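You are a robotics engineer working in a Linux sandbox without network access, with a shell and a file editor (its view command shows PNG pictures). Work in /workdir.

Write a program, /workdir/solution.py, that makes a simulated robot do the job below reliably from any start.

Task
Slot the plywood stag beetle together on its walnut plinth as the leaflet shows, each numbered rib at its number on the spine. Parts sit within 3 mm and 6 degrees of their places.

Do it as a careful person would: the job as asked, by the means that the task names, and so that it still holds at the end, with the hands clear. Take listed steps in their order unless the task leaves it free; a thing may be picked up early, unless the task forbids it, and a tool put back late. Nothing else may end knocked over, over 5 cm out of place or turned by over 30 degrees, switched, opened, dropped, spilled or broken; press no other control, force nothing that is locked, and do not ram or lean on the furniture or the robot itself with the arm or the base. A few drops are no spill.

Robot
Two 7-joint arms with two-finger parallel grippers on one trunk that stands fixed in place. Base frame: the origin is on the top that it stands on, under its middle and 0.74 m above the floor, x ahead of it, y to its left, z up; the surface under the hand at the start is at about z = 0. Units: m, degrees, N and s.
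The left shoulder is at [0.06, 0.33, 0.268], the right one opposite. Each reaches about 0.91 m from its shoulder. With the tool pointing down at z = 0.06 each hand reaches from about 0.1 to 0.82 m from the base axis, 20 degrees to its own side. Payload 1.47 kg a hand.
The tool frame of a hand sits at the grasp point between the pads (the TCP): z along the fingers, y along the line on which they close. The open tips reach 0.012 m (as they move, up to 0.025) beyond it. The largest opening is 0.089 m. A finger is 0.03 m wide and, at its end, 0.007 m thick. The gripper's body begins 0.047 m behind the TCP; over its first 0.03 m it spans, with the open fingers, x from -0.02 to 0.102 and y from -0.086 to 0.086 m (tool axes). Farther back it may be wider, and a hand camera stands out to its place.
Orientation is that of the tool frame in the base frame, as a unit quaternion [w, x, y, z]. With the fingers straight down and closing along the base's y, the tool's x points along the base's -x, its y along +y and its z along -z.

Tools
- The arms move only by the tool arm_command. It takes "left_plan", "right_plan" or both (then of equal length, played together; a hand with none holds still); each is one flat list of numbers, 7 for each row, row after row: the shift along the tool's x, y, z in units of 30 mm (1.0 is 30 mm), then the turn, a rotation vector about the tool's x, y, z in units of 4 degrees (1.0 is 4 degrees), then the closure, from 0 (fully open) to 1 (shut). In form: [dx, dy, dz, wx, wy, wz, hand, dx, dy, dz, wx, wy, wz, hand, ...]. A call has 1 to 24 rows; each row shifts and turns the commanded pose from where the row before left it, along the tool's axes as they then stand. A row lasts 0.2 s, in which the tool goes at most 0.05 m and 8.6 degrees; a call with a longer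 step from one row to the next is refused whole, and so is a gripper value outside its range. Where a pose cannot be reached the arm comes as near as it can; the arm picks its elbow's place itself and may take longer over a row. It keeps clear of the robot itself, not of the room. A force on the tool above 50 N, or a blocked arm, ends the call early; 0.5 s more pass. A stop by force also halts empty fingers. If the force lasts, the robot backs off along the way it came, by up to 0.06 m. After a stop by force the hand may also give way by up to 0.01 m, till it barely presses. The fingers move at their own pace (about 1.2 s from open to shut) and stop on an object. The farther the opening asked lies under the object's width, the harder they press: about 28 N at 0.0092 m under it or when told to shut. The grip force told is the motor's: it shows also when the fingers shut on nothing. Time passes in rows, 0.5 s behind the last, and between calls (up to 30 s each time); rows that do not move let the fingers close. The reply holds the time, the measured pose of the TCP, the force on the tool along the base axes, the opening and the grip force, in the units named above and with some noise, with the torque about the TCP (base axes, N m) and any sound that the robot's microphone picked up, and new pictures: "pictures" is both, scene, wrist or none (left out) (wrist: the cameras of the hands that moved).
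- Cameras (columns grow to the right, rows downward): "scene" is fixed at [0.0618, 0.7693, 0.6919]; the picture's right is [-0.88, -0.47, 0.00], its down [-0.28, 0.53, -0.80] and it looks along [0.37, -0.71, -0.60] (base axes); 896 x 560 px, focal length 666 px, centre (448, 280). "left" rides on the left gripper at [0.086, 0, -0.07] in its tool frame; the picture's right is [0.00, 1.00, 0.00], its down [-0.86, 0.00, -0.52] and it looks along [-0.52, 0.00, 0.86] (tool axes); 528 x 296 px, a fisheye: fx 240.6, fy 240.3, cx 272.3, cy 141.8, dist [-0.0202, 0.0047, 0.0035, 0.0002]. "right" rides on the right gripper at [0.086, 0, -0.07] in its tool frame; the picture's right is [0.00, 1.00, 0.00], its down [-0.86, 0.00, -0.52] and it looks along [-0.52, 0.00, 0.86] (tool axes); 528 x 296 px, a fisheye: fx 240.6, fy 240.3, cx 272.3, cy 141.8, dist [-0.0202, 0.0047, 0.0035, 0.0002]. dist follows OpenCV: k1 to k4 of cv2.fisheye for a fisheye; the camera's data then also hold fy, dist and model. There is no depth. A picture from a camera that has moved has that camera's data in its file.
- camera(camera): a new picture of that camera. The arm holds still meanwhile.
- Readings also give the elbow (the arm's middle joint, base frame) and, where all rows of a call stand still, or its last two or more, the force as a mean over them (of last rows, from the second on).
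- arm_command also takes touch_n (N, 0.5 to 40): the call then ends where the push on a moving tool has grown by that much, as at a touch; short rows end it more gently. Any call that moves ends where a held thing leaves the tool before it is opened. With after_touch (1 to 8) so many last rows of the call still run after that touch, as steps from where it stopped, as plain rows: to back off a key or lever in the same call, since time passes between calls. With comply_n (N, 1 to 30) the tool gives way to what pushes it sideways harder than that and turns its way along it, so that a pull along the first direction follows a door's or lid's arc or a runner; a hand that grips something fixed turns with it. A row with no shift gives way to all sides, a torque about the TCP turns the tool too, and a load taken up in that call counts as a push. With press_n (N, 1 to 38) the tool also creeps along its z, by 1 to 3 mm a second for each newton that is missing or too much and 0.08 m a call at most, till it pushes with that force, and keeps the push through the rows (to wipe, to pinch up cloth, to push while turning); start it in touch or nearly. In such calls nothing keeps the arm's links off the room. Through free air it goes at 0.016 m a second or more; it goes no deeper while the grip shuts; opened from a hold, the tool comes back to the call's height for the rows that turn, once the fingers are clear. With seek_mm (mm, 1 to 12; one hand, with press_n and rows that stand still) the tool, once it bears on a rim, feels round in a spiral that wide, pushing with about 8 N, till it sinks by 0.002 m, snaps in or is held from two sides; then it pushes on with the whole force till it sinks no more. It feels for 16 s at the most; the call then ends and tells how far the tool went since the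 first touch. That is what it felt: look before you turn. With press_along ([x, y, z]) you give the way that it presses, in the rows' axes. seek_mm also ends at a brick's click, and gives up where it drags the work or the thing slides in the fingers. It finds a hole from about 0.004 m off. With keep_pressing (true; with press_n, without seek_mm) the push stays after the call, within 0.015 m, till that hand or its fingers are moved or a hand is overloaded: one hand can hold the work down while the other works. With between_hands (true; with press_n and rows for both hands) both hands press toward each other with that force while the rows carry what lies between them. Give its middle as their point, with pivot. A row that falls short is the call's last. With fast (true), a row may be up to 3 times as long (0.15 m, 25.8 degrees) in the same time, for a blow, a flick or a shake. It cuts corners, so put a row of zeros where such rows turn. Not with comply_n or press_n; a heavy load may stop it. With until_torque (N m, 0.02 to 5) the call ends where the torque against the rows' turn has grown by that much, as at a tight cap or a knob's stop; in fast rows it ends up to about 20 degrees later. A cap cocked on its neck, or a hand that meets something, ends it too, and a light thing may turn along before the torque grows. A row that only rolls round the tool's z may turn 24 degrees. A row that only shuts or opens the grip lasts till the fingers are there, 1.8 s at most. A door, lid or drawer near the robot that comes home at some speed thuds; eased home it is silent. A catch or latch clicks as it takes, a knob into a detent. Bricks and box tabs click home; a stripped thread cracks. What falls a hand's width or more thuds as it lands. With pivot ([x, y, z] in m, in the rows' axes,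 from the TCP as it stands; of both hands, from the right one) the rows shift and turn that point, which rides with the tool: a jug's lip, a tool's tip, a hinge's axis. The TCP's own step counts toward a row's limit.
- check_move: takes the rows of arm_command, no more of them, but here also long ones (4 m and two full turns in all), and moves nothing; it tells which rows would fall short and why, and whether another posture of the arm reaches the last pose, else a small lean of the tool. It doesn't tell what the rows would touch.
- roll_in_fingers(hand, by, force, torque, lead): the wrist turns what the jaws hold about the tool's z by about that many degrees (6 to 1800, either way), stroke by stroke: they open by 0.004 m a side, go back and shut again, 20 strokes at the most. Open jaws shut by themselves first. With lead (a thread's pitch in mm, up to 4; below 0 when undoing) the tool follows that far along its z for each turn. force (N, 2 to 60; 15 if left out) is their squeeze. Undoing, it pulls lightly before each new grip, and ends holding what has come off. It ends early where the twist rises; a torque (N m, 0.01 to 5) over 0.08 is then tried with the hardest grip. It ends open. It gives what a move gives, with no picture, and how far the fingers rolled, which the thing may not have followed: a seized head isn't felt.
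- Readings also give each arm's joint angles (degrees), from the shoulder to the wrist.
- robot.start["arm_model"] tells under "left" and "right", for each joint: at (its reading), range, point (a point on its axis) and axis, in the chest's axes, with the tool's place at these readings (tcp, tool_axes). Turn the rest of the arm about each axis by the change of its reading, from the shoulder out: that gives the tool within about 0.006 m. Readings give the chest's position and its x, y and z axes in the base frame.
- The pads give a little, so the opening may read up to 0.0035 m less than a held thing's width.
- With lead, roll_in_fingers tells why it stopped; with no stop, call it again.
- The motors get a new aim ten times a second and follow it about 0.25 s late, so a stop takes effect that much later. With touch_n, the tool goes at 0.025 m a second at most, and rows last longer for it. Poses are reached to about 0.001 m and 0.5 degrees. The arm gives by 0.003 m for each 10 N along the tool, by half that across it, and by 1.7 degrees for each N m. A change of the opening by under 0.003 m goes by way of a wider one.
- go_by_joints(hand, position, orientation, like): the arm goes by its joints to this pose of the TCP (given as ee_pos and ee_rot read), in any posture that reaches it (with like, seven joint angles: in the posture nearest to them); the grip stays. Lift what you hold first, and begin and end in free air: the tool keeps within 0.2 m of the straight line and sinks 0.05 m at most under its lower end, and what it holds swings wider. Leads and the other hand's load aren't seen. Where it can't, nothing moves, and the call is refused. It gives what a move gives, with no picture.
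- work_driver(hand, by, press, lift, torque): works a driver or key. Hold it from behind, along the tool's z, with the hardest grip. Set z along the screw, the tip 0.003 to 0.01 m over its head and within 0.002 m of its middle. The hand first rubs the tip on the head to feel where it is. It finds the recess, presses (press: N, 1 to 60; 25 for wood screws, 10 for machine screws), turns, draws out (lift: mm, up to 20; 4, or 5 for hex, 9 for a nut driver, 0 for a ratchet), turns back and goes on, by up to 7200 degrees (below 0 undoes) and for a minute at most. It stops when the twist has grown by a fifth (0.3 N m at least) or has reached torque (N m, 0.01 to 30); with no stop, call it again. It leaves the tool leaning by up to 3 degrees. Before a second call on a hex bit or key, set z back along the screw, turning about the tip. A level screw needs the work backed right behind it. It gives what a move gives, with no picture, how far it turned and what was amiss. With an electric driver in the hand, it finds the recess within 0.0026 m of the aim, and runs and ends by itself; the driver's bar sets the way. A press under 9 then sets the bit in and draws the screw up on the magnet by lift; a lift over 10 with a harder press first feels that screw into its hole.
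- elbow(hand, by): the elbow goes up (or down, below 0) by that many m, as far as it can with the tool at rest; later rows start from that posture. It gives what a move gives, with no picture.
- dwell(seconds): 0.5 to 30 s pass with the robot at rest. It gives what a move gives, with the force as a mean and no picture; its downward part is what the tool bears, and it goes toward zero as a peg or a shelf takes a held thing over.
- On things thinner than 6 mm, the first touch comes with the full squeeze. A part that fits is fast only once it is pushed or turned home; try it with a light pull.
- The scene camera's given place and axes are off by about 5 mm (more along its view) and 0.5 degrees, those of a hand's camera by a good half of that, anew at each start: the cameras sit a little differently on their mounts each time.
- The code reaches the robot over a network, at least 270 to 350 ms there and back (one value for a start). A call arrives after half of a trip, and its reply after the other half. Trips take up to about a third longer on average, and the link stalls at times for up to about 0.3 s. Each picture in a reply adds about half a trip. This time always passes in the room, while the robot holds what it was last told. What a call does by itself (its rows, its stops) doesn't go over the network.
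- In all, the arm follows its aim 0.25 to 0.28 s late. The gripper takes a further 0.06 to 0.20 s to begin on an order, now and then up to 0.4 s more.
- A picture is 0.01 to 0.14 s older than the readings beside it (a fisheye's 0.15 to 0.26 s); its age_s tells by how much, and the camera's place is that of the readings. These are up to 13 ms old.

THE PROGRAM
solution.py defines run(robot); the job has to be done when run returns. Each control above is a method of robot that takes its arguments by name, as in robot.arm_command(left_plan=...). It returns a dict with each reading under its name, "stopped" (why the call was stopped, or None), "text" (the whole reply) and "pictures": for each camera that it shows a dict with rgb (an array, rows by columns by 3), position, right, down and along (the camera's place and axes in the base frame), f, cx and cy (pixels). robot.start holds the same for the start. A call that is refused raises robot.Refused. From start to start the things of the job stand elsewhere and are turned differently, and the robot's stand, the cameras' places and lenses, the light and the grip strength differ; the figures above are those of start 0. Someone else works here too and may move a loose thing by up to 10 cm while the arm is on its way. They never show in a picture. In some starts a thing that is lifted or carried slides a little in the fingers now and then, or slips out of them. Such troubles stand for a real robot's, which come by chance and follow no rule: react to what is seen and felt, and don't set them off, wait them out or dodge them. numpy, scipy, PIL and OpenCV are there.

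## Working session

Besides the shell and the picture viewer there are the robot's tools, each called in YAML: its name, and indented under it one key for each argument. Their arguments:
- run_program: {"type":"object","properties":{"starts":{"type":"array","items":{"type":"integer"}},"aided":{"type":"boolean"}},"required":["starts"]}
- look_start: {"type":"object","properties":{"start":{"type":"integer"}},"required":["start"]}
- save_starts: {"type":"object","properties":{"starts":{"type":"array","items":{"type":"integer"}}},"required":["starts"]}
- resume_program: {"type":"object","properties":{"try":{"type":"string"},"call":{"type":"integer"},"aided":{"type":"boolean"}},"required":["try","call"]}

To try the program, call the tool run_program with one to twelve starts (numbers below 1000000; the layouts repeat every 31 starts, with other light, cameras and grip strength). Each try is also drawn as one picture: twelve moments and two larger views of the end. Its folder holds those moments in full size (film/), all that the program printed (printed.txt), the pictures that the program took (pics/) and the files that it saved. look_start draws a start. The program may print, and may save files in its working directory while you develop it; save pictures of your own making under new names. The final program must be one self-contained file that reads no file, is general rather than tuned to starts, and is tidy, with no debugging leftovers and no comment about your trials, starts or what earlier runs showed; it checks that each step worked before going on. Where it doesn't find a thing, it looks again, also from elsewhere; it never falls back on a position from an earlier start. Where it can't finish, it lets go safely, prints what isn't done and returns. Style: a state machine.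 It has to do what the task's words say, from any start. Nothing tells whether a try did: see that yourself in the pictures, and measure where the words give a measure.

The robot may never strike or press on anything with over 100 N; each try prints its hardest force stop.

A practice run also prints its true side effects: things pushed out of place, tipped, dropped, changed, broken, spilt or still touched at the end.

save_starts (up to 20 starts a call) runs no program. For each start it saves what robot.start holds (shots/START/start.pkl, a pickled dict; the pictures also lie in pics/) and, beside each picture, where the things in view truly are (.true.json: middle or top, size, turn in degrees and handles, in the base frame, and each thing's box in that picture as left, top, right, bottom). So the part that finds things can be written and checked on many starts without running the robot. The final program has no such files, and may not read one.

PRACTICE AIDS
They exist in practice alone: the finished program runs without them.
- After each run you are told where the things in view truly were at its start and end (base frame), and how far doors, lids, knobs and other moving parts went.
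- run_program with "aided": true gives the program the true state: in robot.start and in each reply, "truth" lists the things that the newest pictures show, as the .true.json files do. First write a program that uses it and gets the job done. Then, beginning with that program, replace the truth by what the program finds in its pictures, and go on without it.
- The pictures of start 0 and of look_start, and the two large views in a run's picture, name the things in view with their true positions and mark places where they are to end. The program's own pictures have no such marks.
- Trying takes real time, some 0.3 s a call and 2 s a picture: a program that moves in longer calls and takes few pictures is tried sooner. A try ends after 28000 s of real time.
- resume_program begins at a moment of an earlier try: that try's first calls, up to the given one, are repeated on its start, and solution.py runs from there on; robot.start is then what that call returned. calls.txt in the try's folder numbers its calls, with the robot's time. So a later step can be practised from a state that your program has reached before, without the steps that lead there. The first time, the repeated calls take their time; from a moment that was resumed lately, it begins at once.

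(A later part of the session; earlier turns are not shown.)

```bash
cd /workdir; cat src/f_reach.py src/g_arm.py
```

```text
# ---------------------------------------------------------------- reach and clearance

UPPER_ARM, FOREARM, WRIST = np.array([52.5, 0, 293]), np.array([-77.5, 0, 342.5]), np.array([-76, 0, 246.8])
JOINT_RANGE = np.array([(-175, 175), (-116, 118), (-175, 175), (-3, 179), (-175, 175), (-95, 178), (-175, 175)])
FARTHEST = 690   # nothing of the robot goes farther ahead than this
# balls (x, y, z, radius) that cover the camera mast, the arm's links, and the hand without its fingers
MAST_BALLS = [(0, 0, z, 64) for z in (0, 40, 80)] + [(22 - 0.22 * z, 0, z, 42) for z in range(120, 760, 30)]
LINK_BALLS = ([(0, 0, 0, 100), (0, 0, 90, 95), (10, 0, 190, 70), (52, 0, 293, 95)],
              [(-60, 0, 70, 85), (-77, 0, 160, 55), (-77, 0, 250, 65), (-77, 0, 342, 70)], [(-76, 0, 20, 55)])
HAND_BALLS = [(0, 0, -165, 45), (-8, 0, -105, 58), (0, 0, -65, 45), (92, 0, -82, 22), (60, 0, -125, 15)]
BEYOND_SHOULDER, BEYOND_ELBOW = np.s_[:, 2:], np.s_[:, 5:]   # of an arm's balls


def spin(angles, i, j):
    """Rotation matrices that turn axis i toward axis j."""
    angles = np.radians(angles)
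    matrix = np.zeros(np.shape(angles) + (3, 3))
    matrix[..., 3 - i - j, 3 - i - j] = 1
    matrix[..., i, i] = matrix[..., j, j] = np.cos(angles)
    matrix[..., j, i], matrix[..., i, j] = np.sin(angles), -np.sin(angles)
    return matrix


def about_z(angles):
    return spin(angles, 0, 1)


def about_y(angles):
    return spin(angles, 2, 0)


def within_range(postures):
    return postures[((postures > JOINT_RANGE[:, 0] + 4) & (postures < JOINT_RANGE[:, 1] - 4)).all(1)]


def box_distance(points, low, high):
    """Signed distance of points from a box."""
    outside = np.maximum(low - points, points - high)
    return np.linalg.norm(np.maximum(outside, 0), axis=-1) + np.minimum(outside.max(-1), 0)


def distance_to(things, points):
    """Distance of points from the table and from the boxes around the things."""
    distances = [box_distance(apply(inverse(thing.pose @ prism.frame), points), prism.low, prism.high)
                 for thing in things for prism in thing.prisms]
    return np.min([points[..., 2], *distances], axis=0)


def ball_gap(a, b):
    """The least distance between two sets of balls."""
    a, b = a.reshape(-1, 1, 4), b.reshape(1, -1, 4)
    return (np.linalg.norm(a[..., :3] - b[..., :3], axis=-1) - a[..., 3] - b[..., 3]).min()


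@lru_cache(None)
def hand_points(gap):
    """Points on the edges and faces of the hand's boxes."""
    return np.vstack([list(itertools.product(*np.linspace(low, high, 4).T)) for low, high in hand_boxes(gap)])


def hand_distance(tool, gap, points):
    """How near a hand is to the nearest of these points, up to 10 mm."""
    boxes = hand_boxes(round(gap))
    return box_distance(apply(inverse(tool), points)[:, None], boxes[:, 0], boxes[:, 1]).min(initial=10)


def hand_clearance(tool, gap, things):
    """How near the hand comes to the things as it sinks straight down to a pose."""
    hand = apply(tool, hand_points(round(gap)))
    clearance = distance_to([thing for thing in things if not isinstance(thing, Part)], hand).min()
    if clearance < 0:
        return clearance
    points = np.vstack([apply(thing.pose, thing.points) for thing in things])
    points = points[((points > hand.min(0) - 10) & (points < hand.max(0) + 10)).all(1)]
    points = np.vstack([points - (0, 0, rise) for rise in (0, 10, 25, 45)])
    return min(clearance, hand_distance(tool, gap, points[points[:, 2] > hand[:, 2].min() - 10]))


class Linkage:
    """The kinematics of one arm; side is 1 for the left and -1 for the right."""

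    def __init__(self, side):
        self.shoulder = np.array([60, 330 * side, 268])
        self.signs = np.array([-side, 1, -side, 1, -side, 1, -side])
        own, other = FEET[::side]   # the robot keeps a hand much farther from the other arm than from its own
        self.fixtures = np.array([*MAST_BALLS, (*own, 268, 72), (*other, 268, 135),
                                  *((*foot, z, radius) for foot, radius in ((own, 58), (other, 112))
                                    for z in range(0, 300, 40))])

    def frames(self, joints):
        """Origins and axes of the upper arm, the forearm, the wrist and the tool in these postures."""
        q = np.atleast_2d(joints) * self.signs
        upper = about_z(q[:, 0]) @ about_y(q[:, 1]) @ about_z(q[:, 2])
        fore = upper @ about_y(q[:, 3])
        last = fore @ about_z(q[:, 4]) @ about_y(q[:, 5])
        elbow = self.shoulder + upper @ UPPER_ARM
        wrist = elbow + fore @ FOREARM
        return [(np.broadcast_to(self.shoulder, elbow.shape), upper), (elbow, fore), (wrist, last),
                (wrist + last @ WRIST, last @ about_z(q[:, 6] + 180))]

    def tool(self, joints):
        origins, axes = self.frames(joints)[-1]
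        return np.vstack([np.c_[axes[0], origins[0]], (0, 0, 0, 1)])

    def balls(self, joints, hand):
        """Balls that cover the arm in these postures, those of the hand (given in the tool frame) last."""
        links = [np.array(balls, float) for balls in (*LINK_BALLS, hand)]
        centres = np.hstack([origin[:, None] + balls[:, :3] @ axes.transpose(0, 2, 1)
                             for (origin, axes), balls in zip(self.frames(joints), links)])
        return np.dstack([centres, np.broadcast_to(np.vstack(links)[:, 3], centres.shape[:2])])

    def solutions(self, tool):
        """All postures that reach a pose well within the joints' ranges, for each degree of the last joint."""
        q7 = np.arange(-170.0, 171)
        last = tool[:3, :3] @ about_z(-q7 - 180)
        back = np.einsum("nji,nj->ni", last, self.shoulder - tool[:3, 3] + last @ WRIST)
        a, b = np.linalg.norm(UPPER_ARM), np.linalg.norm(FOREARM)
        found = []
        with np.errstate(invalid="ignore"):
            q4 = np.degrees(np.arccos(((back ** 2).sum(1) - a * a - b * b) / (2 * a * b))
                            + math.atan2(*UPPER_ARM[::2]) - math.atan2(*FOREARM[::2]))
            seen = -(about_y(-q4) @ UPPER_ARM + FOREARM)
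            for branch in (1, -1):
                q6 = np.degrees(branch * np.arccos(seen[:, 2] / np.hypot(back[:, 0], back[:, 2]))
                                - np.arctan2(back[:, 0], back[:, 2]))
                turned = np.einsum("nij,nj->ni", about_y(q6), back)
                q5 = np.degrees(np.arctan2(0, seen[:, 0]) - np.arctan2(turned[:, 1], turned[:, 0]))
                upper = last @ about_y(-q6) @ about_z(-q5) @ about_y(-q4)
                for s in (1, -1):
                    first = np.degrees([np.arctan2(s * upper[:, 1, 2], s * upper[:, 0, 2]), s * np.arccos(upper[:, 2, 2]),
                                        np.arctan2(s * upper[:, 2, 1], -s * upper[:, 2, 0])])
                    found.append(np.c_[first.T, q4, wrap(q5), wrap(q6), q7] * self.signs)
            return within_range(np.vstack(found))

    def nearby(self, tool, joints):
        """The posture, if there is one, to which the least changes of the joints lead on the way to a pose."""
        for _ in range(4):
            origins, axes = self.frames(joints + 0.001 * np.eye(8, 7, -1))[-1]
            errors = np.c_[tool[:3, 3] - origins, 200 * (tool[:3, :3] - axes).reshape(8, 9)]
            joints = joints + 0.001 * np.linalg.lstsq((errors[0] - errors[1:]).T, errors[0], rcond=1e-3)[0]
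        return within_range(joints[None][[np.abs(errors[0]).max() < 1]])

    def track(self, start, end, joints):
        """The postures along a straight move without a turn (None if the arm cannot follow it smoothly)."""
        way, postures = (end - start)[:3, 3], [joints]
        for share in np.linspace(0, 1, 1 + math.ceil(np.linalg.norm(way) / 30))[1:]:
            pose = shift(*share * way) @ start
            found = self.nearby(pose, postures[-1])
            found = found if len(found) else self.solutions(pose)
            steps = np.linalg.norm(found - postures[-1], axis=1)
            if steps.min(initial=360) > 30:
                return None
            postures.append(found[steps.argmin()])
        return np.array(postures)

    def ranked(self, tool):
        """A few unlike postures with how awkward they are, the most natural (elbow up, joints mid-range) first."""
        found = self.solutions(tool)
        found = found[(np.abs(found[:, [0, 2]]) < (140, 50)).all(1)]
        slack = np.minimum(found - JOINT_RANGE[:, 0], JOINT_RANGE[:, 1] - found)
        cost = (found[:, 2] / 15) ** 2 + (found[:, 4] / 110) ** 4 + (np.clip(16 - slack, 0, None) ** 2).sum(1) / 60
        for _ in range(5):
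            if len(found):
                best = found[cost.argmin()]
                yield best, cost.min()
                unlike = np.abs(found - best).max(1) > 12
                found, cost = found[unlike], cost[unlike]


# ---------------------------------------------------------------- the arms

ARMS_APART = 30
# to be tried in turn: the height to which the hand rises, and the number of tucked postures on its way
ROUTES = (0, 0), (150, 0), (190, 0), (240, 0), (190, 1), (290, 0), (190, 2), (290, 1), (290, 2), (0, 1), (0, 2)
GIVE = 0.15   # mm by which a hand yields sideways to a newton


class Trouble(Exception):
    """A step did not work out."""


class NoWay(Trouble):
    """An arm cannot get where it is wanted."""


class Lost(Trouble):
    """A thing is not where it was believed to be."""

    def __init__(self, thing, how="is not where it was"):
        super().__init__(f"the {thing.name} {how}")
        self.thing = thing


def viewpoint(target, distance, azimuth, elevation):
    """The tool pose from which the camera sees the target along this direction, clear of the fingers."""
    camera = turn(z=azimuth) @ turn(y=elevation - 67) @ DOWN @ CAMERA_MOUNT
    camera[:3, 3] = apply(shift(*target) @ turn(z=azimuth) @ turn(y=elevation), (-distance, 0, 0))
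    return camera @ inverse(CAMERA_MOUNT)


def tucked(joints):
    """A posture like this one, with the hand upright and high in the middle of the reach."""
    wrist = (math.copysign(165, joints[4]), -70) if abs(joints[4]) > 115 else (0, 70)
    return np.array([np.clip(joints[0] + joints[2], -100, 100), -15, 0, 125, *wrist, joints[6]])


def direct(swing):
    """Whether the TCP keeps near enough to the straight line for the robot to take this very swing."""
    track = swing[:, -1, :3]
    stray = np.linalg.norm(track - np.linspace(track[0], track[-1], len(track)), axis=1).max()
    return stray < 170 and track[:, 2].min() > min(track[0, 2], track[-1, 2]) - 40


class Camera:
    """Where a hand camera sits on its hand."""

    def __init__(self, arm):
        self.parent, self.local, self.middle = arm, CAMERA_MOUNT, np.zeros(3)


class Arm:
    known = True

    def __init__(self, robot, kit, name):
        self.robot, self.kit, self.name = robot, kit, name
        self.side = 1 if name == "left" else -1
        self.linkage, self.camera, self.other = Linkage(self.side), Camera(self), None
        self.read(robot.start)
        self.aim, self.closure = self.pose, 0.0

    def read(self, reply):
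        w, *xyz = reply[self.name + "_ee_rot"]
        self.pose = shift(*1000 * np.array(reply[self.name + "_ee_pos"]))
        self.pose[:3, :3] = Rotation.from_quat([*xyz, w]).as_matrix()
        self.joints = np.array(reply[self.name + "_joint angles"])
        self.gap = 1000 * reply[self.name + "_grip_width"]
        self.force = np.array(reply.get(self.name + "_mean force") or reply[self.name + "_force"])

    def call(self, control, **arguments):
        reply = getattr(self.robot, control)(**arguments)
        self.read(reply)
        self.other.read(reply)
        if reply["stopped"]:
            self.aim = self.pose
        for arm in (self, self.other):
            if self.kit.on(arm) and arm.gap < 2.5:
                self.aim = self.pose
                raise Lost(self.kit.on(arm)[0], "has left the fingers")
        return reply

    # ---- moves by rows

    def follow(self, poses, **options):
        """One row to each pose. Returns the last reply."""
        for first in range(0, len(poses), 24):
            plan = []
            for pose in poses[first:first + 24]:
                step = inverse(self.aim) @ pose
                plan += [*step[:3, 3] / 30, *rotation_vector(step) / 4, self.closure]
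                self.aim = pose
            reply = self.call("arm_command", **{self.name + "_plan": [float(v) for v in plan]}, **options)
            if reply["stopped"] or separation(self.aim, self.pose)[0] > 8:
                self.aim = self.pose
                break
        return reply

    def move(self, *legs, **options):
        """Straight legs, each (pose, mm a row). Returns whether the hand got to their end."""
        poses = [self.aim]
        for target, pace in legs:
            start = poses[-1]
            distance, angle = separation(start, target)
            rows = max(1, math.ceil(distance / pace), math.ceil(angle / 7))
            way, twist = target[:3, 3] - start[:3, 3], rotation_vector(inverse(start) @ target)
            poses += [shift(*way * k / rows) @ start @ turn(*twist * k / rows) for k in range(1, rows + 1)]
        stopped = self.follow(poses[1:], **options)["stopped"]
        return not stopped and separation(poses[-1], self.pose)[0] < 8

    def set_gap(self, gap):
        closure = float(np.interp(gap, (0, 5.9, 18.1, 44.1, 61.9, 88.9), (1, 0.93, 0.8, 0.5, 0.3, 0)))
        if closure != self.closure:
            self.closure = closure
            self.follow([self.aim])

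    def lower(self, target, stroke, force):
        """Feels its way down to a pose, easing off and trying a little aside wherever it is held up."""
        centre, depth, stuck = np.zeros(2), stroke, 0
        while stuck < 9:
            aside = centre + 0.4 * math.sqrt(max(stuck - 1, 0)) * about_z(137.5 * stuck)[:2, 0]
            eased = shift(*aside, (self.pose - target)[2, 3] + 2.5) @ target
            if stuck:
                self.move((eased, 1.5))
            self.move((shift(*aside, -0.7) @ target, force / 3), touch_n=force)
            *offset, height = (self.pose - target)[:3, 3]
            if height < (1.1 if stuck < 2 else 2):
                return True
            stuck += 1
            if height < depth - 2:
                centre, depth, stuck = offset + GIVE * self.force[:2], height, 0
        return False

    def picture(self):
        picture = self.follow([self.aim], pictures="wrist")["pictures"][self.name]
        axes = np.array([picture["right"], picture["down"], picture["along"]]).T
        self.pose = self.pose.copy()
        self.pose[:3, :3] = Rotation.from_matrix(axes @ CAMERA_MOUNT[:3, :3].T).as_matrix()
        return View(self, picture, [(arm.pose, arm.gap) for arm in (self, self.other)])

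    # ---- free moves

    def balls(self, joints):
        """Balls that cover the arm and what it holds; the last one marks the TCP."""
        hand = HAND_BALLS + [(0, side * (self.gap / 2 + out), z, radius)
                             for side in (1, -1) for out, z, radius in ((4, 8, 19), (20, -38, 28))]
        for part in self.kit.on(self):
            hand += [(*point, 4) for point in apply(part.local, part.points[::12])]
        return self.linkage.balls(joints, hand + [(0, 0, 0, 0)])

    def self_room(self, balls):
        """The least distance of forearm and hand from the robot's fixed parts and the wall."""
        outer = balls[BEYOND_ELBOW]
        return min((FARTHEST - outer[..., 0] - outer[..., 3]).min(), ball_gap(outer, self.linkage.fixtures))

    @staticmethod
    def room(balls, things):
        """The least distance of forearm and hand from the table and the things."""
        outer = balls[BEYOND_ELBOW]
        return (distance_to(things, outer[..., :3]) - outer[..., 3]).min()

    def posture(self, tool, retreat=np.eye(4)):
        """The posture for a pose that allows a shift from there, and how awkward it is (or None and infinity)."""
        leaflet = [self.kit.leaflet] if self.kit.leaflet.known else []
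        for joints, cost in self.linkage.ranked(tool):
            postures = self.linkage.track(tool, retreat @ tool, joints)
            if postures is not None:
                balls = self.linkage.balls(postures, HAND_BALLS)
                free = min(self.self_room(balls), self.room(balls, leaflet))
                if free > 3:
                    return joints, cost + max(25 - free, 0) / 8
        return None, np.inf

    def swing(self, start, end):
        """The balls swept between two postures, and the stops that keep the TCP near straight lines."""
        swept = self.balls(np.linspace(start, end, 3 + int(np.abs(start - end).max() / 3)))
        if direct(swept):
            return swept, [end]
        middle = (start + end) / 2
        return swept, self.swing(start, middle)[1] + self.swing(middle, end)[1]

    def climb(self, pose, joints, height):
        """A pose lifted toward a height, slanting away from the robot if need be, and the postures on the way."""
        rise, things = max(height - pose[2, 3], 0), self.kit.resting()
        away = unit(min((pose[:2, 3] - post for post in (*FEET, (0, 0))), key=np.linalg.norm))
        for slant in (0, 0.5, 1):
            top = shift(*slant * rise * away, rise) @ pose
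            postures = self.linkage.track(pose, top, joints)
            if postures is not None:
                balls = self.balls(postures)
                if (self.self_room(balls) > min(self.self_room(balls[:1]) - 2, 5)
                        and self.room(balls, things) > min(self.room(balls[:1], things) - 5, 8)):
                    return top, postures
        return self.climb(pose, joints, height - 30)

    def routes(self, target, joints):
        """Clear ways: up to a pose, swings through postures, down from a pose. With the balls swept."""
        for height, detours in ROUTES:
            (start, up), (end, down) = self.climb(self.aim, self.joints, height), self.climb(target, joints, height)
            between = ([], [(up[-1] + down[-1]) / 2], [up[-1], down[-1]])[detours]
            postures = [up[-1], *map(tucked, between), down[-1]]
            swings, stops = zip(*map(self.swing, postures, postures[1:]))
            swung = np.vstack(swings)
            if (self.room(swung, self.kit.resting()) > 8
                    and self.self_room(swung) > min(self.self_room(swung[[0, -1]]) - 2, -3)):
                yield (start, end), sum(stops, []), np.vstack([self.balls(up), swung, self.balls(down)])

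    def gap_to(self, swept, joints=None):
        """The distance of this arm's moving links from the balls that the other arm sweeps."""
        return ball_gap(swept, self.balls(self.joints if joints is None else joints)[BEYOND_SHOULDER])

    def go(self, target, joints=None, priority=True):
        """Takes the hand to a pose around all that is known.

        With priority the other arm gives way; where this one hems it in, this one draws back first.
        """
        joints = self.posture(target)[0] if joints is None else joints
        if joints is None:
            raise NoWay(f"the {self.name} arm cannot reach there")
        for _ in range(3):
            apart, wanted = min(ARMS_APART, self.other.gap_to(self.balls(self.joints)) - 5), []
            for ends, stops, swept in self.routes(target, joints):
                if self.other.gap_to(swept) > apart and self.travel(ends, stops, target):
                    return
                wanted.append(swept)
            if not (priority and wanted):
                break
            if not self.other.make_way(wanted[0]) and not self.make_way(self.other.balls(self.other.joints)):
                break
        raise NoWay(f"the {self.name} arm finds no clear way")

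    def travel(self, ends, stops, target):
        """Follows a route. Returns False where the robot will not."""
        if separation(self.aim, ends[0])[0] > 1 and not self.move((ends[0], 30)):
            return False
        for pose, joints in zip([*map(self.linkage.tool, stops[:-1]), ends[1]], stops):
            x, y, z, w = Rotation.from_matrix(pose[:3, :3]).as_quat().tolist()
            try:
                reply = self.call("go_by_joints", hand=self.name, position=(pose[:3, 3] / 1000).tolist(),
                                  orientation=[w, x, y, z], like=joints.tolist())
            except self.robot.Refused:
                return False
            if reply["stopped"]:
                raise Trouble(f"the {self.name} arm was stopped: {reply['stopped']}")
            self.aim = pose
        return separation(self.aim, target)[0] < 1 or self.move((target, 15))

    def hover(self, stance, priority=True):
        """Goes to where a stance is drawn back to."""
        pose = stance.back @ stance.tool
        self.go(pose, self.linkage.track(stance.tool, pose, stance.joints)[-1], priority)

    def parking(self, azimuth, radius):
        return shift(*self.linkage.shoulder[:2], 330) @ turn(z=azimuth * self.side) @ shift(radius) @ turn(x=180)

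    def make_way(self, swept):
        """Parks the arm toward its own side, clear of what the other arm sweeps. Returns whether it could."""
        parks = []
        for azimuth, radius in ((45, 280), (75, 280), (75, 380), (100, 400), (20, 400)):
            pose = self.parking(azimuth, radius)
            joints = next(self.linkage.ranked(pose))[0]
            parks.append((min(self.gap_to(swept, joints), 3 * ARMS_APART), pose, joints))
        try:
            self.go(*max(parks, key=lambda park: park[0])[1:], priority=False)
        except NoWay:
            return False
        return True

    def look(self, target, sights, keep_clear=None):
        """A picture of a point along the best feasible sight, each (cost, distance, azimuth, elevation).

        With keep_clear, the balls of the other arm at its work, that arm stays where it is.
        """
        options = []
        for cost, *sight in sorted(sights):
            if len(options) > 2 and cost > options[2][0]:
                break
            pose = viewpoint(target, *sight)
            joints, awkward = self.posture(pose)
            if joints is None or self.room(self.balls(joints), self.kit.resting()) < 15:
                continue
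            if keep_clear is None or self.gap_to(keep_clear, joints) > ARMS_APART + 5:
                options.append((cost + awkward / 2 + np.abs(joints - self.joints).max() / 100, pose, joints))
                options.sort(key=lambda option: option[0])
        for _, pose, joints in options[:6]:
            try:
                self.go(pose, joints, priority=keep_clear is None)
                return self.picture()
            except NoWay:
                continue
        raise NoWay(f"the {self.name} arm cannot look there")
```

```bash
cd /workdir; cat src/h_scout.py src/i_plan.py
```

```text
# ---------------------------------------------------------------- looking around

ROUGHLY = (5, 5, 2, 0, 0, 3)   # uncertainties: mm along and degrees about a thing's axes
SLID = (3, 3, 0, 0, 0, 1)
RESTING = (5, 5, 0, 0, 0, 10)
MOUNTED = (3.5, 3, 3.5, 0.3, 0.3, 0.3)
IN_SLOT = (0.5, 0.3, 0.2, 2, 0.3, 0.3)
IN_FINGERS = (2, 0.2, 2, 0.5, 3, 0.5)
IN_MODEL = (0.6, 0.6, 0.3, 0.8, 0.4, 0.3)
ANYHOW = (1.5, 1.5, 3, 2, 2, 2)
LOOKOUTS = [[(490, 170), (530, 440), (290, 450)], [(400, 60), (420, 330), (230, 560)]]


def sights(distances, azimuths, elevations, slack=(0, 20, -20, 40, -40)):
    """Ways of looking, (cost, distance, azimuth, elevation); earlier distances and elevations are preferred."""
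    return [(near + low + abs(off) / 25, distance, azimuth + off, elevation)
            for near, distance in enumerate(distances) for low, elevation in enumerate(elevations)
            for azimuth in azimuths for off in slack]


class Scout:
    """Finds the things on the table."""

    def __init__(self, kit, arms):
        self.kit, self.arms = kit, arms
        self.views, self.rounds, self.calibrated = [], 0, False

    def survey(self):
        self.overview()
        self.find_furniture()
        if not self.calibrated:
            self.calibrate(self.views + self.circle_plinth(12))
            self.calibrated = True
        for part in reversed(self.kit.parts):
            if not part.known:
                self.find_loose(part)

    def forget(self, thing):
        if isinstance(thing, Part):
            thing.attach(None, None)

    def fit(self, views, thing, uncertainty, reaches=(6, 2)):
        """Fits a thing, with what it carries, from where it is believed to be."""
        return Fit(views, self.kit.things(), self.kit.stack(thing), {thing: uncertainty}).run(reaches)

    def confirm(self, views, thing):
        """Makes sure that a thing on the table has stayed where it was, and refines its pose."""
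        fit = self.fit(views, thing, SLID)
        if fit.denies(thing, 0.62):
            fit.undo()
            raise Lost(thing)

    def find_in_fingers(self, views, part):
        """Fits a held part; where it has slid too far for that, from a range of guesses."""
        slides = [shift(x, 0, 15 + z) @ turn(y=angle) @ shift(z=-15) @ part.local
                  for x in (0, -6, 6) for z in (0, 6) for angle in (0, -12, 12)]
        if self.fit(views, part, IN_FINGERS, (8, 3, 2)).support() < 0.62:
            self.settle(views, part, slides, IN_FINGERS, (8, 3, 2))

    def deviation(self, views, part):
        believed = part.pose @ shift(*part.middle)
        fit = Fit(views, self.kit.things(), [part], {part: ANYHOW}).run((8, 3, 2))
        found = part.pose
        fit.undo()
        return fit, found, separation(believed, found @ shift(*part.middle))

    def check_seat(self, views, part):
        fit, found, (distance, angle) = self.deviation(views, part)
        if fit.support() < 0.45 or distance > 2 or angle > 4:
            print("  ?", part.name, "%.2f %.1f %.1f" % (fit.support(), distance, angle))

    def watch(self, stance, part):
        """The other hand's picture, if it can take one, of a held part and of the place where it is to go."""
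        arm = stance.arm
        keep_clear = arm.balls([arm.joints, stance.joints])
        target = (apply(stance.pose, part.middle) + part.centre) / 2
        azimuths = heading(stance.pose) + np.array([90, -90])
        try:
            return [arm.other.look(target, sights((190, 240, 300), azimuths, (25, 38, 50), range(-60, 61, 15)), keep_clear)]
        except NoWay:
            print("  no watcher", part.name)
            return []

    def overview(self):
        """New pictures of the whole table, from other places than the last time."""
        self.views = [arm.look((x, y * arm.side, 0), sights([430], [180], [98, 88]))
                      for arm in self.arms for x, y in LOOKOUTS[self.rounds % 2]]
        self.rounds += 1

    def look(self, target, ways):
        """A picture by the arm for which the target lies better."""
        first, second = sorted(self.arms, key=lambda arm: abs(math.dist(target[:2], arm.linkage.shoulder[:2]) - 380))
        try:
            return first.look(target, ways)
        except NoWay:
            return second.look(target, ways)

    def settle(self, views, thing, poses, uncertainty, reaches=(6, 2)):
        """Fits a thing, with what it carries, from each pose on its carrier. Leaves it at the best fit."""
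        fits = []
        for pose in poses:
            thing.local = pose
            fits.append(self.fit(views, thing, uncertainty, reaches))
        best = max(fits, key=Fit.evidence)
        best.place(best.value)
        return best

    def find_slab(self, slab, kind):
        """Finds a rack or the plinth in the overview."""
        before, slab.local = slab.local, None
        fits = []
        for pose in Chart(self.views, []).rectangles(kind, slab, 2):
            view = min(self.views, key=lambda v: np.linalg.norm(v.project(pose[:3, 3]) - v.centre + (0, 40)))
            fits.append(self.settle([view], slab, [pose @ turn(z=angle) for angle in (0, 90, 180, 270)], ROUGHLY))
        best = max(fits, key=Fit.support, default=None)
        if best is None or best.support() < 0.5:
            slab.local = before
            raise Trouble(f"the {slab.name} is not to be seen")
        best.place(best.value)
        slab.local[2, 3] = 0

    def find_furniture(self):
        kit = self.kit
        for slab, kind in ((kit.plinth, is_walnut), (kit.racks[0], is_ply), (kit.racks[1], is_ply)):
            self.find_slab(slab, kind)
        self.calibrate(self.views)
        kit.leaflet.local = None
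        feet = Chart(self.views, kit.things()).leaflet_foot()
        if not feet or self.settle(self.views, kit.leaflet, feet, (6, 15, 0, 0, 0, 2), (14, 4, 2)).support() < 0.35:
            kit.leaflet.local = None
            raise Trouble("the leaflet is not to be seen")

    def calibrate(self, views):
        """Fits where the cameras sit on the hands together with the plinth and the racks."""
        slabs = [self.kit.plinth, *self.kit.racks]
        free = {**dict.fromkeys(slabs, SLID), **{arm.camera: MOUNTED for arm in self.arms if not self.calibrated}}
        return Fit(views, self.kit.things(), slabs, free).run((8, 3, 2))

    def circle_plinth(self, height):
        """Close pictures of the plinth by both hands, from several sides."""
        views, centre = [], apply(self.kit.plinth.pose, (0, 0, height))
        for arm in self.arms[::-1]:
            outward = math.degrees(math.atan2(*(centre - arm.linkage.shoulder)[1::-1]))
            for side, elevations in ((100, (55, 65)), (180, (85, 95)), (-100, (55, 65))):
                try:
                    views.append(arm.look(centre, sights((220, 270), [outward + side], elevations)))
                except NoWay:
                    continue
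        return views

    def guesses(self, views, part, count):
        """Where the views seem to show a loose part: (certainty, pose), the likeliest first."""
        part.attach(None, None)
        chart, kind, found = Chart(views, self.kit.things()), LOOKS_LIKE[part.prisms[0].face], []

        def covered(pose):
            return chart.covered(kind, part, pose)

        for spot in chart.spots(kind, part, count):
            poses = []
            for rest in part.rests:
                tried = [shift(*spot) @ turn(z=angle) @ shift(x=along * part.high[0]) @ rest
                         for angle in range(0, 360, 15) for along in (0, 0.5)]
                poses += sorted(tried, key=covered)[-4:]
            fit = self.settle(views, part, poses, RESTING, (7, 3, 2))
            found.append((fit.support() * math.sqrt(covered(part.pose)), part.pose))
        part.attach(None, None)
        return sorted(found, key=lambda guess: -guess[0])

    def find_loose(self, part):
        """Finds a part on the table in the overview, and makes sure of it from two sides close by."""
        for _, pose in self.guesses(self.views, part, 12)[:4]:
            centre, views = apply(pose, part.middle), []
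            try:
                for side, elevations in ((0, (50, 65, 80)), (90, (70, 85, 100))):
                    azimuths = heading(pose) + side + np.array([90, -90])
                    views.append(self.look(centre, sights((200, 260, 330), azimuths, elevations)))
            except NoWay:
                views += self.views
            for certainty, close in self.guesses(views, part, 3):
                if certainty > 0.55 and math.dist(apply(close, part.middle), centre) < 40:
                    part.attach(None, close)
                    return
        raise Trouble(f"the {part.name} is not to be seen")


# ---------------------------------------------------------------- choosing hands and grasps

HOVER = 60   # how far from a part the hand pauses to look at it
DETOUR = 15   # the cost of a change of grasp


class Stance(namedtuple("Stance", "cost arm grasp pose gap joints back seat taker", defaults=[None] * 8)):
    """An arm at a part that has this pose: the hand's opening, the posture, and the shift by which it draws back.

    When the arm gives the part up there, a seat takes it or the other arm in the taker's stance.
    """

    @property
    def tool(self):
        return self.pose @ self.grasp.tool

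    def plus(self, cost):
        return self._replace(cost=self.cost + cost)

    def __bool__(self):
        return bool(self.cost < np.inf)

    def __lt__(self, other):
        return self.cost < other.cost


NO_STANCE = Stance(np.inf)


def both_ways(grasps):
    """Each grasp with the camera on either side, the best first; better where the camera overlooks the part."""
    tools = [(grasp, grasp.tool @ turn(z=flip)) for grasp in grasps for flip in (0, 180)]
    return sorted((grasp._replace(tool=tool, cost=grasp.cost + 0.7 * (tool[0, 3] * tool[0, 0] > 10))
                   for grasp, tool in tools), key=lambda grasp: grasp.cost)


def opening(grasp, spare):
    return min(grasp.width + spare, 88)


def fit_together(giving, taking):
    """Whether two hands can have these grasps at once, and come and go along their fingers."""
    if giving.tool[:3, 2] @ taking.tool[:3, 2] > 0.55:
        return False
    points = apply(giving.tool, hand_points(opening(giving, 10)))
    points = np.vstack([points + distance * way for distance in (0, 15, 30)
                        for way in (taking.tool[:3, 2], -giving.tool[:3, 2])])
    return hand_distance(taking.tool, opening(taking, 10), points) > 2.5


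def meeting_poses(arm, giving, taking):
    """Poses of a part in the air, at which each of the two hands comes from about its own side."""
    backs = -giving.tool[:3, 2], -taking.tool[:3, 2]
    up, left = unit(backs[0] + backs[1]), unit(backs[0] - backs[1]) * arm.side
    level = np.eye(4)
    level[:3, :3] = np.cross(left, up), left, up
    return [shift(340, 0, 260) @ turn(z=yaw) @ turn(x=roll) @ turn(y=pitch) @ level
            for yaw in (0, 30, -30) for roll in (0, 25, -25) for pitch in (0, -35)]


class Planner:
    """Finds stances. An "onward" function tells the best way for an arm to be rid of a part in a grasp."""

    def __init__(self, kit, arms):
        self.kit, self.arms = kit, arms
        self.failures = []   # stances that did not work

    def doubt(self, arm, tool):
        return sum(6 for failed in self.failures if failed.arm is arm and max(separation(failed.tool, tool)) < 8)

    def stance(self, arm, part, grasp, pose, spares, back):
        """The best way for an arm to have this grasp on a part at this pose, or at one that looks the same.

        spares are the amounts by which the hand may be opened wider there, the most welcome first.
        """
        best = NO_STANCE
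        for twin in (pose @ symmetry for symmetry in part.turns):
            tool = twin @ grasp.tool
            joints, awkward = arm.posture(tool, back) if tool[2, 2] < -0.4 else (None, np.inf)
            awkward += self.doubt(arm, tool)
            for rank, spare in enumerate(spares):
                if awkward + rank < best.cost:
                    gap = opening(grasp, spare)
                    clearance = hand_clearance(tool, gap, self.kit.resting(part))
                    if clearance > 0.5:
                        best = min(best, Stance(awkward + rank + 4 / clearance, arm, grasp, twin, gap, joints, back))
        return best

    def pick(self, part, pose, onward):
        """The best stance in which to take a part from this pose, the cost of going on included."""
        best = NO_STANCE
        for grasp, arm in itertools.product(both_ways(part.grasps), self.arms):
            if grasp.cost + 2 < best.cost:
                stance = self.stance(arm, part, grasp, pose, (14, 10, 6), shift(z=HOVER)).plus(grasp.cost)
                if stance < best:
                    best = min(best, stance.plus(onward(arm, part, grasp).cost))
        return best

    def to_seat(self, seats, arm, part, grasp):
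        """Into the best of these seats, each given with the cost of getting from there to the goal."""
        best = NO_STANCE
        for cost, seat in seats:
            if cost < best.cost:
                stance = self.stance(arm, part, grasp, seat.pose, (7, 5), shift(z=seat.stroke + 15))
                best = min(best, stance.plus(cost)._replace(seat=seat))
        return best

    def to_other_hand(self, takings, arm, part, giving):
        """To the other arm, in the best of its grasps, each given with the cost of going on from it."""
        best = NO_STANCE
        for (cost, taking), symmetry in itertools.product(takings[arm.other], part.turns):
            twin = taking._replace(tool=symmetry @ taking.tool)
            if cost + 5 < best.cost and fit_together(giving, twin):
                for pose in meeting_poses(arm, giving, twin):
                    giver, taker = self.in_the_air(arm, giving, pose), self.in_the_air(arm.other, twin, pose)
                    if giver and taker:
                        best = min(best, giver.plus(taker.cost + cost)._replace(taker=taker))
        return best

    def in_the_air(self, arm, grasp, pose):
        tool = pose @ grasp.tool
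        back = shift(*-1.5 * HOVER * tool[:3, 2])
        joints, awkward = arm.posture(tool, back)
        return Stance(awkward + self.doubt(arm, tool), arm, grasp, pose, opening(grasp, 10), joints, back)

    def stands(self, part, earlier):
        """The vacant stands, each with the cost of getting from it to the goal once the earlier parts are in."""
        vacant, onward = [seat for seat in part.stands if self.kit.vacant(part, seat)], partial(self.to_seat, [(0, part.goal)])
        with self.kit.imagining(earlier):
            costs = [DETOUR + self.pick(part, seat.pose, onward).cost for seat in vacant]
        return sorted(zip(costs, vacant), key=lambda stand: stand[0])

    def onwards(self, part, earlier=()):
        """Ever more roundabout onward functions. With earlier parts still to be placed, none leads to the goal."""
        seats = [] if earlier else [(0, part.goal)]
        yield partial(self.to_seat, seats)
        seats = seats + self.stands(part, earlier)
        yield partial(self.to_seat, seats)
        takings = {arm: sorted(((DETOUR + grasp.cost + self.to_seat(seats, arm, part, grasp).cost, grasp)
                                for grasp in both_ways(part.grasps)), key=lambda taking: taking[0])
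                   for arm in self.arms}
        yield partial(self.to_other_hand, takings)

    def first_good(self, part, earlier, plan):
        """The best of what plan makes of the onward functions, trying no more of them than is worth while."""
        best = NO_STANCE
        for number, onward in enumerate(self.onwards(part, earlier), 1):
            best = min(best, plan(onward))
            if best.cost < 8 + number * DETOUR:
                break
        return best

    def take(self, part, earlier=()):
        return self.first_good(part, earlier, partial(self.pick, part, part.pose))

    def give(self, part, grasp, earlier=()):
        return self.first_good(part, earlier, lambda onward: onward(part.parent, part, grasp))

    def shut_in(self, part, earlier, count):
        """Whether a part could not be moved any more once so many of the earlier parts are in their places."""
        with self.kit.imagining(earlier[:count]):
            return not self.take(part, earlier[count:])
```

```bash
cd /workdir; cat src/j_job.py; cat dev/rec.py; cat mk.sh
```

```text
# ---------------------------------------------------------------- the job

PATIENCE = 9   # troubles put up with on the way from one seated part to the next


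class Job:
    """The state machine: each state does one step, checks it, and returns the next state.

    survey > choose > approach > grip > carry > (hand_over > carry) > align > insert > release > verify > choose
    ... > review > finish. A Trouble leads through recover to survey, choose or carry, or at last to give_up.
    """

    def __init__(self, robot):
        self.kit = Kit()
        self.arms = left, right = Arm(robot, self.kit, "left"), Arm(robot, self.kit, "right")
        left.other, right.other = right, left
        self.scout, self.planner = Scout(self.kit, self.arms), Planner(self.kit, self.arms)
        self.todo = list(self.kit.parts)
        self.early = []   # parts to be set aside before the model shuts them in
        self.part = self.stance = self.grasp = None
        self.surveyed, self.troubles = False, Counter()

    def run(self):
        state = self.survey
        while state:
            try:
                state = state()
            except Trouble as trouble:
                state = self.recover(trouble)

    def earlier(self, part):
        return self.todo[:self.todo.index(part)]

    def resume(self):
        return self.carry if self.part and self.part.held else self.choose

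    def recover(self, trouble):
        print("Trouble:", trouble)
        self.troubles[len(self.todo)] += 1
        if isinstance(trouble, Lost):
            self.scout.forget(trouble.thing)
            self.surveyed = False
        elif self.stance:
            self.planner.failures += [self.stance] * (3 if isinstance(trouble, NoWay) else 1)
        self.stance = None
        if self.troubles[len(self.todo)] > PATIENCE:
            return self.give_up
        return self.resume if self.surveyed else self.survey

    # ---- fetching a part

    def survey(self):
        self.scout.survey()
        self.surveyed = True
        self.early = [part for count, part in enumerate(self.todo)
                      if count and not part.held and self.planner.shut_in(part, self.earlier(part), count)]
        return self.resume

    def choose(self):
        if not self.todo:
            return self.review
        urgent = [part for part in self.early if self.planner.shut_in(part, self.earlier(part), 1)]
        for self.part in (*urgent, self.todo[0]):
            self.stance = self.planner.take(self.part, self.earlier(self.part))
            if self.stance:
                return self.approach
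        raise Lost(self.part, "is out of reach")

    def approach(self):
        part, stance = self.part, self.stance
        part.attach(part.parent, stance.pose)
        stance.arm.set_gap(stance.gap)
        stance.arm.hover(stance)
        views = [stance.arm.picture()]
        self.scout.confirm(views, part.root)
        if part.parent and self.scout.fit(views, part, IN_SLOT, (3, 2)).denies(part, 0.35):
            raise Lost(part)
        return self.grip if max(separation(part.pose, stance.pose)) < 5 else self.choose

    def grip(self):
        arm = self.stance.arm
        self.close_on_part(self.stance)
        arm.move((shift(z=14) @ arm.aim, 4), (self.stance.back @ arm.aim, 15))
        return self.carry

    def close_on_part(self, stance):
        arm, part, grasp = stance.arm, self.part, stance.grasp
        tool = part.pose @ grasp.tool
        legs = [(shift(*share * stance.back[:3, 3]) @ tool, pace) for share, pace in ((0.7, 10), (0.15, 5), (0, 2.5))]
        arrived = arm.move(*legs, touch_n=4)
        if arrived:
            arm.set_gap(0)
        if not arrived or abs(arm.gap - grasp.width) > 2.5:
            arm.set_gap(stance.gap)
            arm.move((stance.back @ tool, 8))
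            raise Trouble(f"the {part.name} was not gripped")
        along, _, deep = (inverse(arm.pose) @ tool)[:3, 3]
        part.parent, part.local, self.grasp = arm, shift(along, 0, deep) @ inverse(grasp.tool), grasp

    # ---- putting it in

    def carry(self):
        self.stance = self.planner.give(self.part, self.grasp, self.earlier(self.part))
        if not self.stance:
            raise Trouble(f"the {self.part.name} cannot be put anywhere")
        if self.stance.taker:
            return self.hand_over
        self.stance.arm.hover(self.stance)
        return self.align

    def hand_over(self):
        giver, taker = self.stance, self.stance.taker
        giver.arm.go(giver.tool, giver.joints)
        views = self.scout.watch(giver, self.part) + [giver.arm.picture()]
        taker.arm.set_gap(taker.gap)
        taker.arm.hover(taker, priority=False)
        self.scout.find_in_fingers(views + [taker.arm.picture()], self.part)
        self.close_on_part(taker)
        giver.arm.set_gap(giver.gap)
        giver.arm.move((giver.back @ giver.arm.aim, 6))
        return self.carry

    def align(self):
        part, stance, base = self.part, self.stance, self.stance.seat.base
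        views = self.scout.watch(stance, part) + [stance.arm.picture()]
        self.scout.confirm(views, base.root)
        if base.parent:
            self.scout.fit(views, base, IN_MODEL, (3, 2))
        self.scout.find_in_fingers(views, part)
        if max(separation(inverse(part.local), self.grasp.tool)) > 3.5:
            self.grasp = self.grasp._replace(tool=inverse(part.local))
            return self.carry
        return self.insert

    def seated(self):
        """The pose in its seat that the part is headed for."""
        twins = (self.stance.seat.pose @ symmetry for symmetry in self.part.turns)
        return min(twins, key=lambda twin: separation(twin, self.stance.pose)[1])

    def insert(self):
        arm, seat = self.stance.arm, self.stance.seat
        tool = self.seated() @ inverse(self.part.local)
        arm.move((shift(z=seat.stroke + 10) @ tool, 3), (shift(z=seat.stroke + 3) @ tool, 3))
        if not arm.lower(tool, seat.stroke, seat.force):
            arm.move((shift(z=seat.stroke + 15) @ arm.aim, 4))
            raise Trouble(f"the {self.part.name} does not go in")
        return self.release

    def release(self):
        arm = self.stance.arm
        self.part.attach(self.stance.seat.base, self.seated())
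        arm.set_gap(self.stance.gap)
        arm.move((shift(z=24) @ arm.aim, 6), (shift(z=50) @ arm.aim, 15))
        return self.verify

    def verify(self):
        part, stance = self.part, self.stance
        self.scout.check_seat([arm.picture() for arm in self.arms], part)
        if stance.seat is part.goal:
            part.local = part.goal.place
            self.todo.remove(part)
        if part in self.early:
            self.early.remove(part)
        return self.choose

    # ---- ending

    def review(self):
        views = self.scout.circle_plinth(70)
        self.scout.confirm(views, self.kit.plinth)
        for part in self.kit.parts:
            self.scout.deviation(views, part)
        return self.finish

    def give_up(self):
        return self.finish

    def finish(self):
        for arm in self.arms:
            try:
                arm.go(arm.parking(45, 300))
            except Trouble as trouble:
                print("Trouble:", trouble)
        print("Not done: " + ", ".join(part.name for part in self.todo) if self.todo else "The beetle is complete.")


def run(robot):
    Job(robot).run()


# ---- dev only: recorder
import pickle, time, traceback
np.set_printoptions(suppress=True, precision=2, linewidth=200)
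VIEWS = []
_view_init = View.__init__
def _rec_init(self, arm, picture, hands):
    _view_init(self, arm, picture, hands)
    k = arm.kit
    state = {t.name: (getattr(t.parent, 'name', None), t.local) for t in (k.plinth, *k.racks, k.leaflet, *k.parts)}
    VIEWS.append(dict(picture={n: picture[n] for n in ('rgb', 'f', 'fy', 'cx', 'cy', 'dist')}, hand=arm.name, hands=hands, tag=TAG[0], state=state,
                      cams={a.name: a.camera.local for a in (arm, arm.other)}, truth=LAST[0].get('truth'), call=CALLS[0]))
View.__init__ = _rec_init
TAG = ['']; LAST = [None]; CALLS = [0]; LOG = open('log.txt', 'w')
_call = Arm.call
def _rec_call(self, control, **a):
    try:
        r = _call(self, control, **a)
    except self.robot.Refused as e:
        print('   REFUSED', control, e, a, file=LOG, flush=True); raise
    LAST[0] = r; CALLS[0] += 1
    extra = [l for l in r['text'].split('\n') if not l.startswith(('left_', 'right_', 'chest', 'time', 'left joints', 'right joints', 'picture'))]
    opts = {k: v for k, v in a.items() if k in ('touch_n', 'press_n', 'seek_mm', 'comply_n', 'pictures')}
    print('   #%d t=%.0f %s %s %s at' % (CALLS[0], r['time'], self.name[0], 'go' if control[0] == 'g' else 'r%d' % (len(a.get(self.name + '_plan', [])) // 7), opts or ''),
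          self.pose[:3, 3].round(1), 'err', ((self.pose - self.aim)[:3, 3] if control[0] != 'g' else self.pose[:3, 3] - 1000 * np.array(a['position'])).round(1),
          'F', self.force.round(1), 'gap %.1f' % self.gap, self.joints.round() if control[0] == 'g' else '', *extra, file=LOG, flush=True)
    return r
Arm.call = _rec_call
def dump():
    pickle.dump(VIEWS, open('views.pkl', 'wb'))
_fit_run = Fit.run
def _rec_run(self, *a, **k):
    _fit_run(self, *a, **k)
    if not QUIET[0]:
        moved = ['%s %s' % (getattr(b, 'name', 'cam'), (np.r_[apply(inverse(o) @ b.local, b.middle) - b.middle, rotation_vector(inverse(o) @ b.local)]).round(1)) for b, o in self.origins.items()]
        print('     fit v%d' % (len(VIEWS) - 1), '%.2f' % self.support(), '|', *moved, '|', *['%s %d/%d' % (t.name, m.sum(), len(m)) for t, m in self.agreement.items() if t in self.origins], file=LOG, flush=True)
    return self
Fit.run = _rec_run
QUIET = [0]
_settle = Scout.settle
def _rec_settle(self, views, thing, *a, **k):
    QUIET[0] = 1
    try: f = _settle(self, views, thing, *a, **k)
    finally: QUIET[0] = 0
    if len(views) < 3 or f.evidence() > 0:
        print('     settle v%d' % (len(VIEWS) - 1), thing.name, len(views), '%.2f %.0f' % (f.support(), f.evidence()), thing.pose[:3, 3].round(1), rotation_vector(thing.pose).round(), file=LOG, flush=True)
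    return f
Scout.settle = _rec_settle
def _traced(name):
    f = getattr(Job, name)
    def g(self, *a, **k):
        TAG[0] = '%s %s' % (name, self.part.name if self.part else '')
        print('==', TAG[0], file=LOG, flush=True)
        return f(self, *a, **k)
    g.__name__ = name
    setattr(Job, name, g)
for _n in ('survey', 'pick', 'carry', 'insert', 'choose', 'verify', 'recover', 'align', 'release', 'search', 'hand_over', 'finish', 'approach', 'grip', 'review', 'give_up'):
    if hasattr(Job, _n): _traced(_n)
_run = run
def run(robot):
    try: _run(robot)
    finally: dump()
#!/bin/sh
cd /workdir && cat src/*.py dev/rec.py "$@" > solution.py && python -c "import solution" && date
```

```bash
cd /workdir; cat dev/taps.py; python dev/taps.py 019 | tail -40; cat dev/ed.py
```

```text
import glob,re,sys,collections
T=collections.defaultdict(list)
for f in sorted(glob.glob(f'/workdir/runs/{sys.argv[1]}_start*/log.txt'),key=lambda f:int(re.search(r'start(\d+)',f)[1])):
    s=re.search(r'start(\d+)',f)[1]; B=open(f).read().split('\n== ')
    for b,n in zip(B,B[1:]):
        if b.startswith('insert'): k=b.count('touch_n'); T[b.split('\n')[0][7:]].append(str(k) if k<4 else '%d%s(s%s)'%(k,'!' if n.startswith('recover') else '',s))
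for k,v in T.items(): print(k,*v)
wide leg arch 1 8(s1) 9(s2) 6(s3) 6(s4) 4(s5) 9!(s8) 1 2 9!(s10) 5(s10) 6(s12) 2
medium leg arch 3 2 8(s2) 3 1 9!(s5) 2 6(s8) 2 2 3 2
narrow leg arch 3 1 16!(s2) 4(s2) 6(s3) 2 9(s5) 5(s8) 9!(s9) 1 2 10!(s12) 1 1
spine 6(s0) 1 1 1 6(s4) 1 1 2 10(s10) 1 1
rib 1 2 2 2 2 2 2 2 10!(s9) 2 2 3 5(s13)
rib 2 2 2 2 2 2 2 2 2 2 4(s12) 2
rib 3 2 3 4(s2) 4(s3) 11!(s4) 2 4(s5) 2 2 5(s10) 2 3
rib 4 2 2 2 2 3 2 2 2 2 11!(s12) 11!(s12) 5(s12) 2
rib 5 4(s0) 2 5(s2) 3 5(s4) 6(s5) 2 5(s9) 5(s10) 5(s12) 2
rib 6 9(s0) 2 2 3 11(s4) 2 2 2 2 2 2
rib 7 2 5(s1) 9(s2) 5(s3) 2 4(s5) 3 4(s9) 4(s10) 4(s12) 4(s13)
rib 8 2 3 1 3 2 2 2 2 3 5(s10) 2 2
neck 1 1 1 1 1 5(s5) 10!(s8) 1 1 1
left wing rail 6(s0) 4(s1) 5(s2) 5(s3) 3 5(s5) 4(s8) 6(s9) 2
right wing rail 6(s0) 2 2 5(s3) 2 3 5(s8) 8(s9) 5(s12)
head 2 3 4(s3) 2 2 3 12!(s9) 12!(s9) 11!(s9) 6(s9) 2
left eye 1 1 3 3 1 1 1
right eye 1 1 1 1 10!(s5) 8(s5) 1 1
title plate 9(s1) 1 1 1 9!(s3) 1 3 9!(s5) 2 2 9!(s12) 9!(s12) 4(s12)
feeler 3 3 2 5(s5) 2 2
def sub(f,*pairs):
    f='/workdir/src/'+f; s=open(f).read()
    for a,b in pairs:
        assert s.count(a)==1,(s.count(a),a)
        s=s.replace(a,b)
    open(f,'w').write(s)
```

```bash
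cd /workdir; cat dev/b1.py; cat dev/off.py; ls dev
```

```text
"""held-part benchmark against truth"""
exec(open('/workdir/dev/off.py').read())
import os
def cases(run,starts):
    out=[]
    for s in starts:
        V,cams=views_of(run,s,True); k=0
        while k<len(V):
            if V[k].tag.startswith('align'):
                name=V[k].tag[6:]; own=V[k].rec['state'][name][0]==V[k].arm.name; n=1 if own else 2
                first=not V[k-1].tag.startswith('align')
                if first: local=V[k].rec['state'][name][1]
                out.append((s,k,name,V[k:k+n],local,first,V[min(k+n,len(V)-1)])); k+=n
            else: k+=1
    return out
def prep(c):
    s,k,name,vs,local,first,nxt=c
    N=restore(KIT,vs[-1]); p=N[name]; p.local=local
    for t in (KIT.plinth,*KIT.racks,KIT.spine):
        if t is not p: t.local=nxt.rec['state'][t.name][1]
    return p,vs
def err(p,vs):
    """x,y,z error in the part's frame, believed tilt, true tilt"""
    P=apply(p.pose,p.points); T=[t for t in vs[-1].rec['truth'] or [] if abs(1000*max(t['size'])-np.ptp(p.points,axis=0).max())<4]
    t=min(T,key=lambda t:np.linalg.norm(p.centre-1000*np.array(t['centre'])),default=None)
    if t is None or np.linalg.norm(p.centre-1000*np.array(t['centre']))>28: return np.full(5,np.nan)
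    return np.r_[(p.centre-1000*np.array(t['centre']))@p.pose[:3,:3],np.degrees(np.arccos(min(1,p.pose[2,2]))),t['tilt']]
KIT=Kit()
"""offline helpers: loads src/*.py into one namespace"""
import glob,sys,pickle,time
sys.path.insert(0,'/workdir/dev'); sys.path.insert(0,'/workdir')
for f in sorted(glob.glob('/workdir/src/*.py')): exec(compile(open(f).read(),f,'exec'))
from PIL import Image
np.set_printoptions(suppress=True,precision=2,linewidth=200)
def sheet(ims,cols,name,labels=None):
    h=max(i.shape[0] for i in ims);w=max(i.shape[1] for i in ims)
    rows=-(-len(ims)//cols);o=np.zeros((h*rows,w*cols,3),np.uint8)
    for k,i in enumerate(ims):
        i=np.ascontiguousarray(np.clip(i,0,255).astype(np.uint8))
        if i.ndim==2: i=np.dstack([i]*3)
        if labels: cv2.putText(i,str(labels[k]),(4,14),0,0.5,(0,255,255),1)
        o[k//cols*h:k//cols*h+i.shape[0],k%cols*w:k%cols*w+i.shape[1]]=i
    Image.fromarray(o).save('/workdir/pics/'+name+'.png')
class Obj:
    known=True; middle=np.zeros(3)
    def __init__(s,**k): s.__dict__.update(k)
def read_pose(r,h):
    q=r[h+'_ee_rot'];T=np.eye(4);T[:3,:3]=Rotation.from_quat([*q[1:],q[0]]).as_matrix();T[:3,3]=np.array(r[h+'_ee_pos'])*1000;return T
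CAM0={'left':Obj(local=CAMERA_MOUNT@shift(-2.5,-0.55,2.7)@turn(-0.12,0.09,0.06)),'right':Obj(local=CAMERA_MOUNT@shift(-1.22,0.65,-6.7)@turn(0.13,-0.12,-0.26))}
def mkview(p,cams=CAM0):
    h=p['hand'];r=p['read'];T=read_pose(r,h)
    T[:3,:3]=Rotation.from_matrix(np.array([p['right'],p['down'],p['along']]).T@CAMERA_MOUNT[:3,:3].T).as_matrix()
    v=View(Obj(pose=T,camera=cams[h],side=h),p,[(read_pose(r,s),r[s+'_grip_width']*1000) for s in('left','right')]); v.read=r; v.tag=p.get('tag'); return v
def load(run): return pickle.load(open(glob.glob(f'/workdir/runs/{run}*/shots.pkl')[0],'rb'))
def overlay(v,watched,things,scale=3,crop=None,gam=0.7):
    im=cv2.resize(255*(v.image/255)**gam,None,fx=scale,fy=scale,interpolation=cv2.INTER_CUBIC).clip(0,255).astype(np.uint8)
    P=[]
    for t in watched:
        e=Edges(v,t,things,2); P+=list(v.project(apply(t.pose,t.points)))
        for p,s in zip(e.pixels,e.scores):
            k=s.argmax();c=(0,255,0) if s[k]>0.5 and abs(k-4)<=1 else (0,120,255) if s[k]>0.5 else (255,0,255)
            cv2.circle(im,tuple(int(x) for x in np.round(((p+0.5)*scale-0.5)*16)),20,c,-1,cv2.LINE_AA,4)
    if crop:
        c=(np.min(P,0)+np.max(P,0))/2*scale; x=int(np.clip(c[0]-crop[0]/2,0,im.shape[1]-crop[0]));y=int(np.clip(c[1]-crop[1]/2,0,im.shape[0]-crop[1]))
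        im=im[y:y+crop[1],x:x+crop[0]]
    return im
def rendered(v,things):
    px=np.stack(np.meshgrid(np.arange(528.),np.arange(296.)),-1); return np.nan_to_num(v.render(px,things)[1])
def vec(T): return np.r_[T[:3,3],rotation_vector(T)]
def views_of(run,start,calibrated=False):
    V=pickle.load(open(f'/workdir/runs/{run}_start{start}/views.pkl','rb')); cams={h:Camera(1) for h in('left','right')}; out=[]
    for d in V:
        v=View(Obj(pose=d['hands'][0][0],camera=cams[d['hand']],name=d['hand']),d['picture'],d['hands']); v.tag=d['tag']; v.rec=d; out.append(v)
    if calibrated:
        for h in cams: cams[h].local=shift(*V[-1]['cams'][h][:3,3])@turn(*rotation_vector(V[-1]['cams'][h]))
    return out,cams
def restore(kit,v):
    """the kit as believed when the view was taken"""
    N={t.name:t for t in (kit.plinth,*kit.racks,kit.leaflet,*kit.parts)}
    o='left' if v.arm.name=='right' else 'right'
    N[v.arm.name]=v.arm; N[o]=Obj(pose=v.hands[1][0],name=o)
    for n,(p,l) in v.rec['state'].items(): N[n].parent=N.get(p); N[n].local=l
    return N
b1.py
cal1.py
cal2.py
e1.py
e10.py
e11.py
e2.py
e20.py
e3.py
e4.py
e5.py
e6.py
e7.py
e8.py
e9.py
ed.py
lay012.pkl
lay31.pkl
mklay.py
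off.py
parts1.py
pre_way.py
rec.py
show.py
sim.py
sims.sh
t1.py
t10.py
t11.py
t12.py
t13.py
t14.py
t15.py
t16.py
t17.py
t18.py
t19.py
t2.py
t20.py
t3.py
t4.py
t5.py
t6.py
t7.py
t8.py
t9.py
taps.py
v.py
xbase.py
z.py
```

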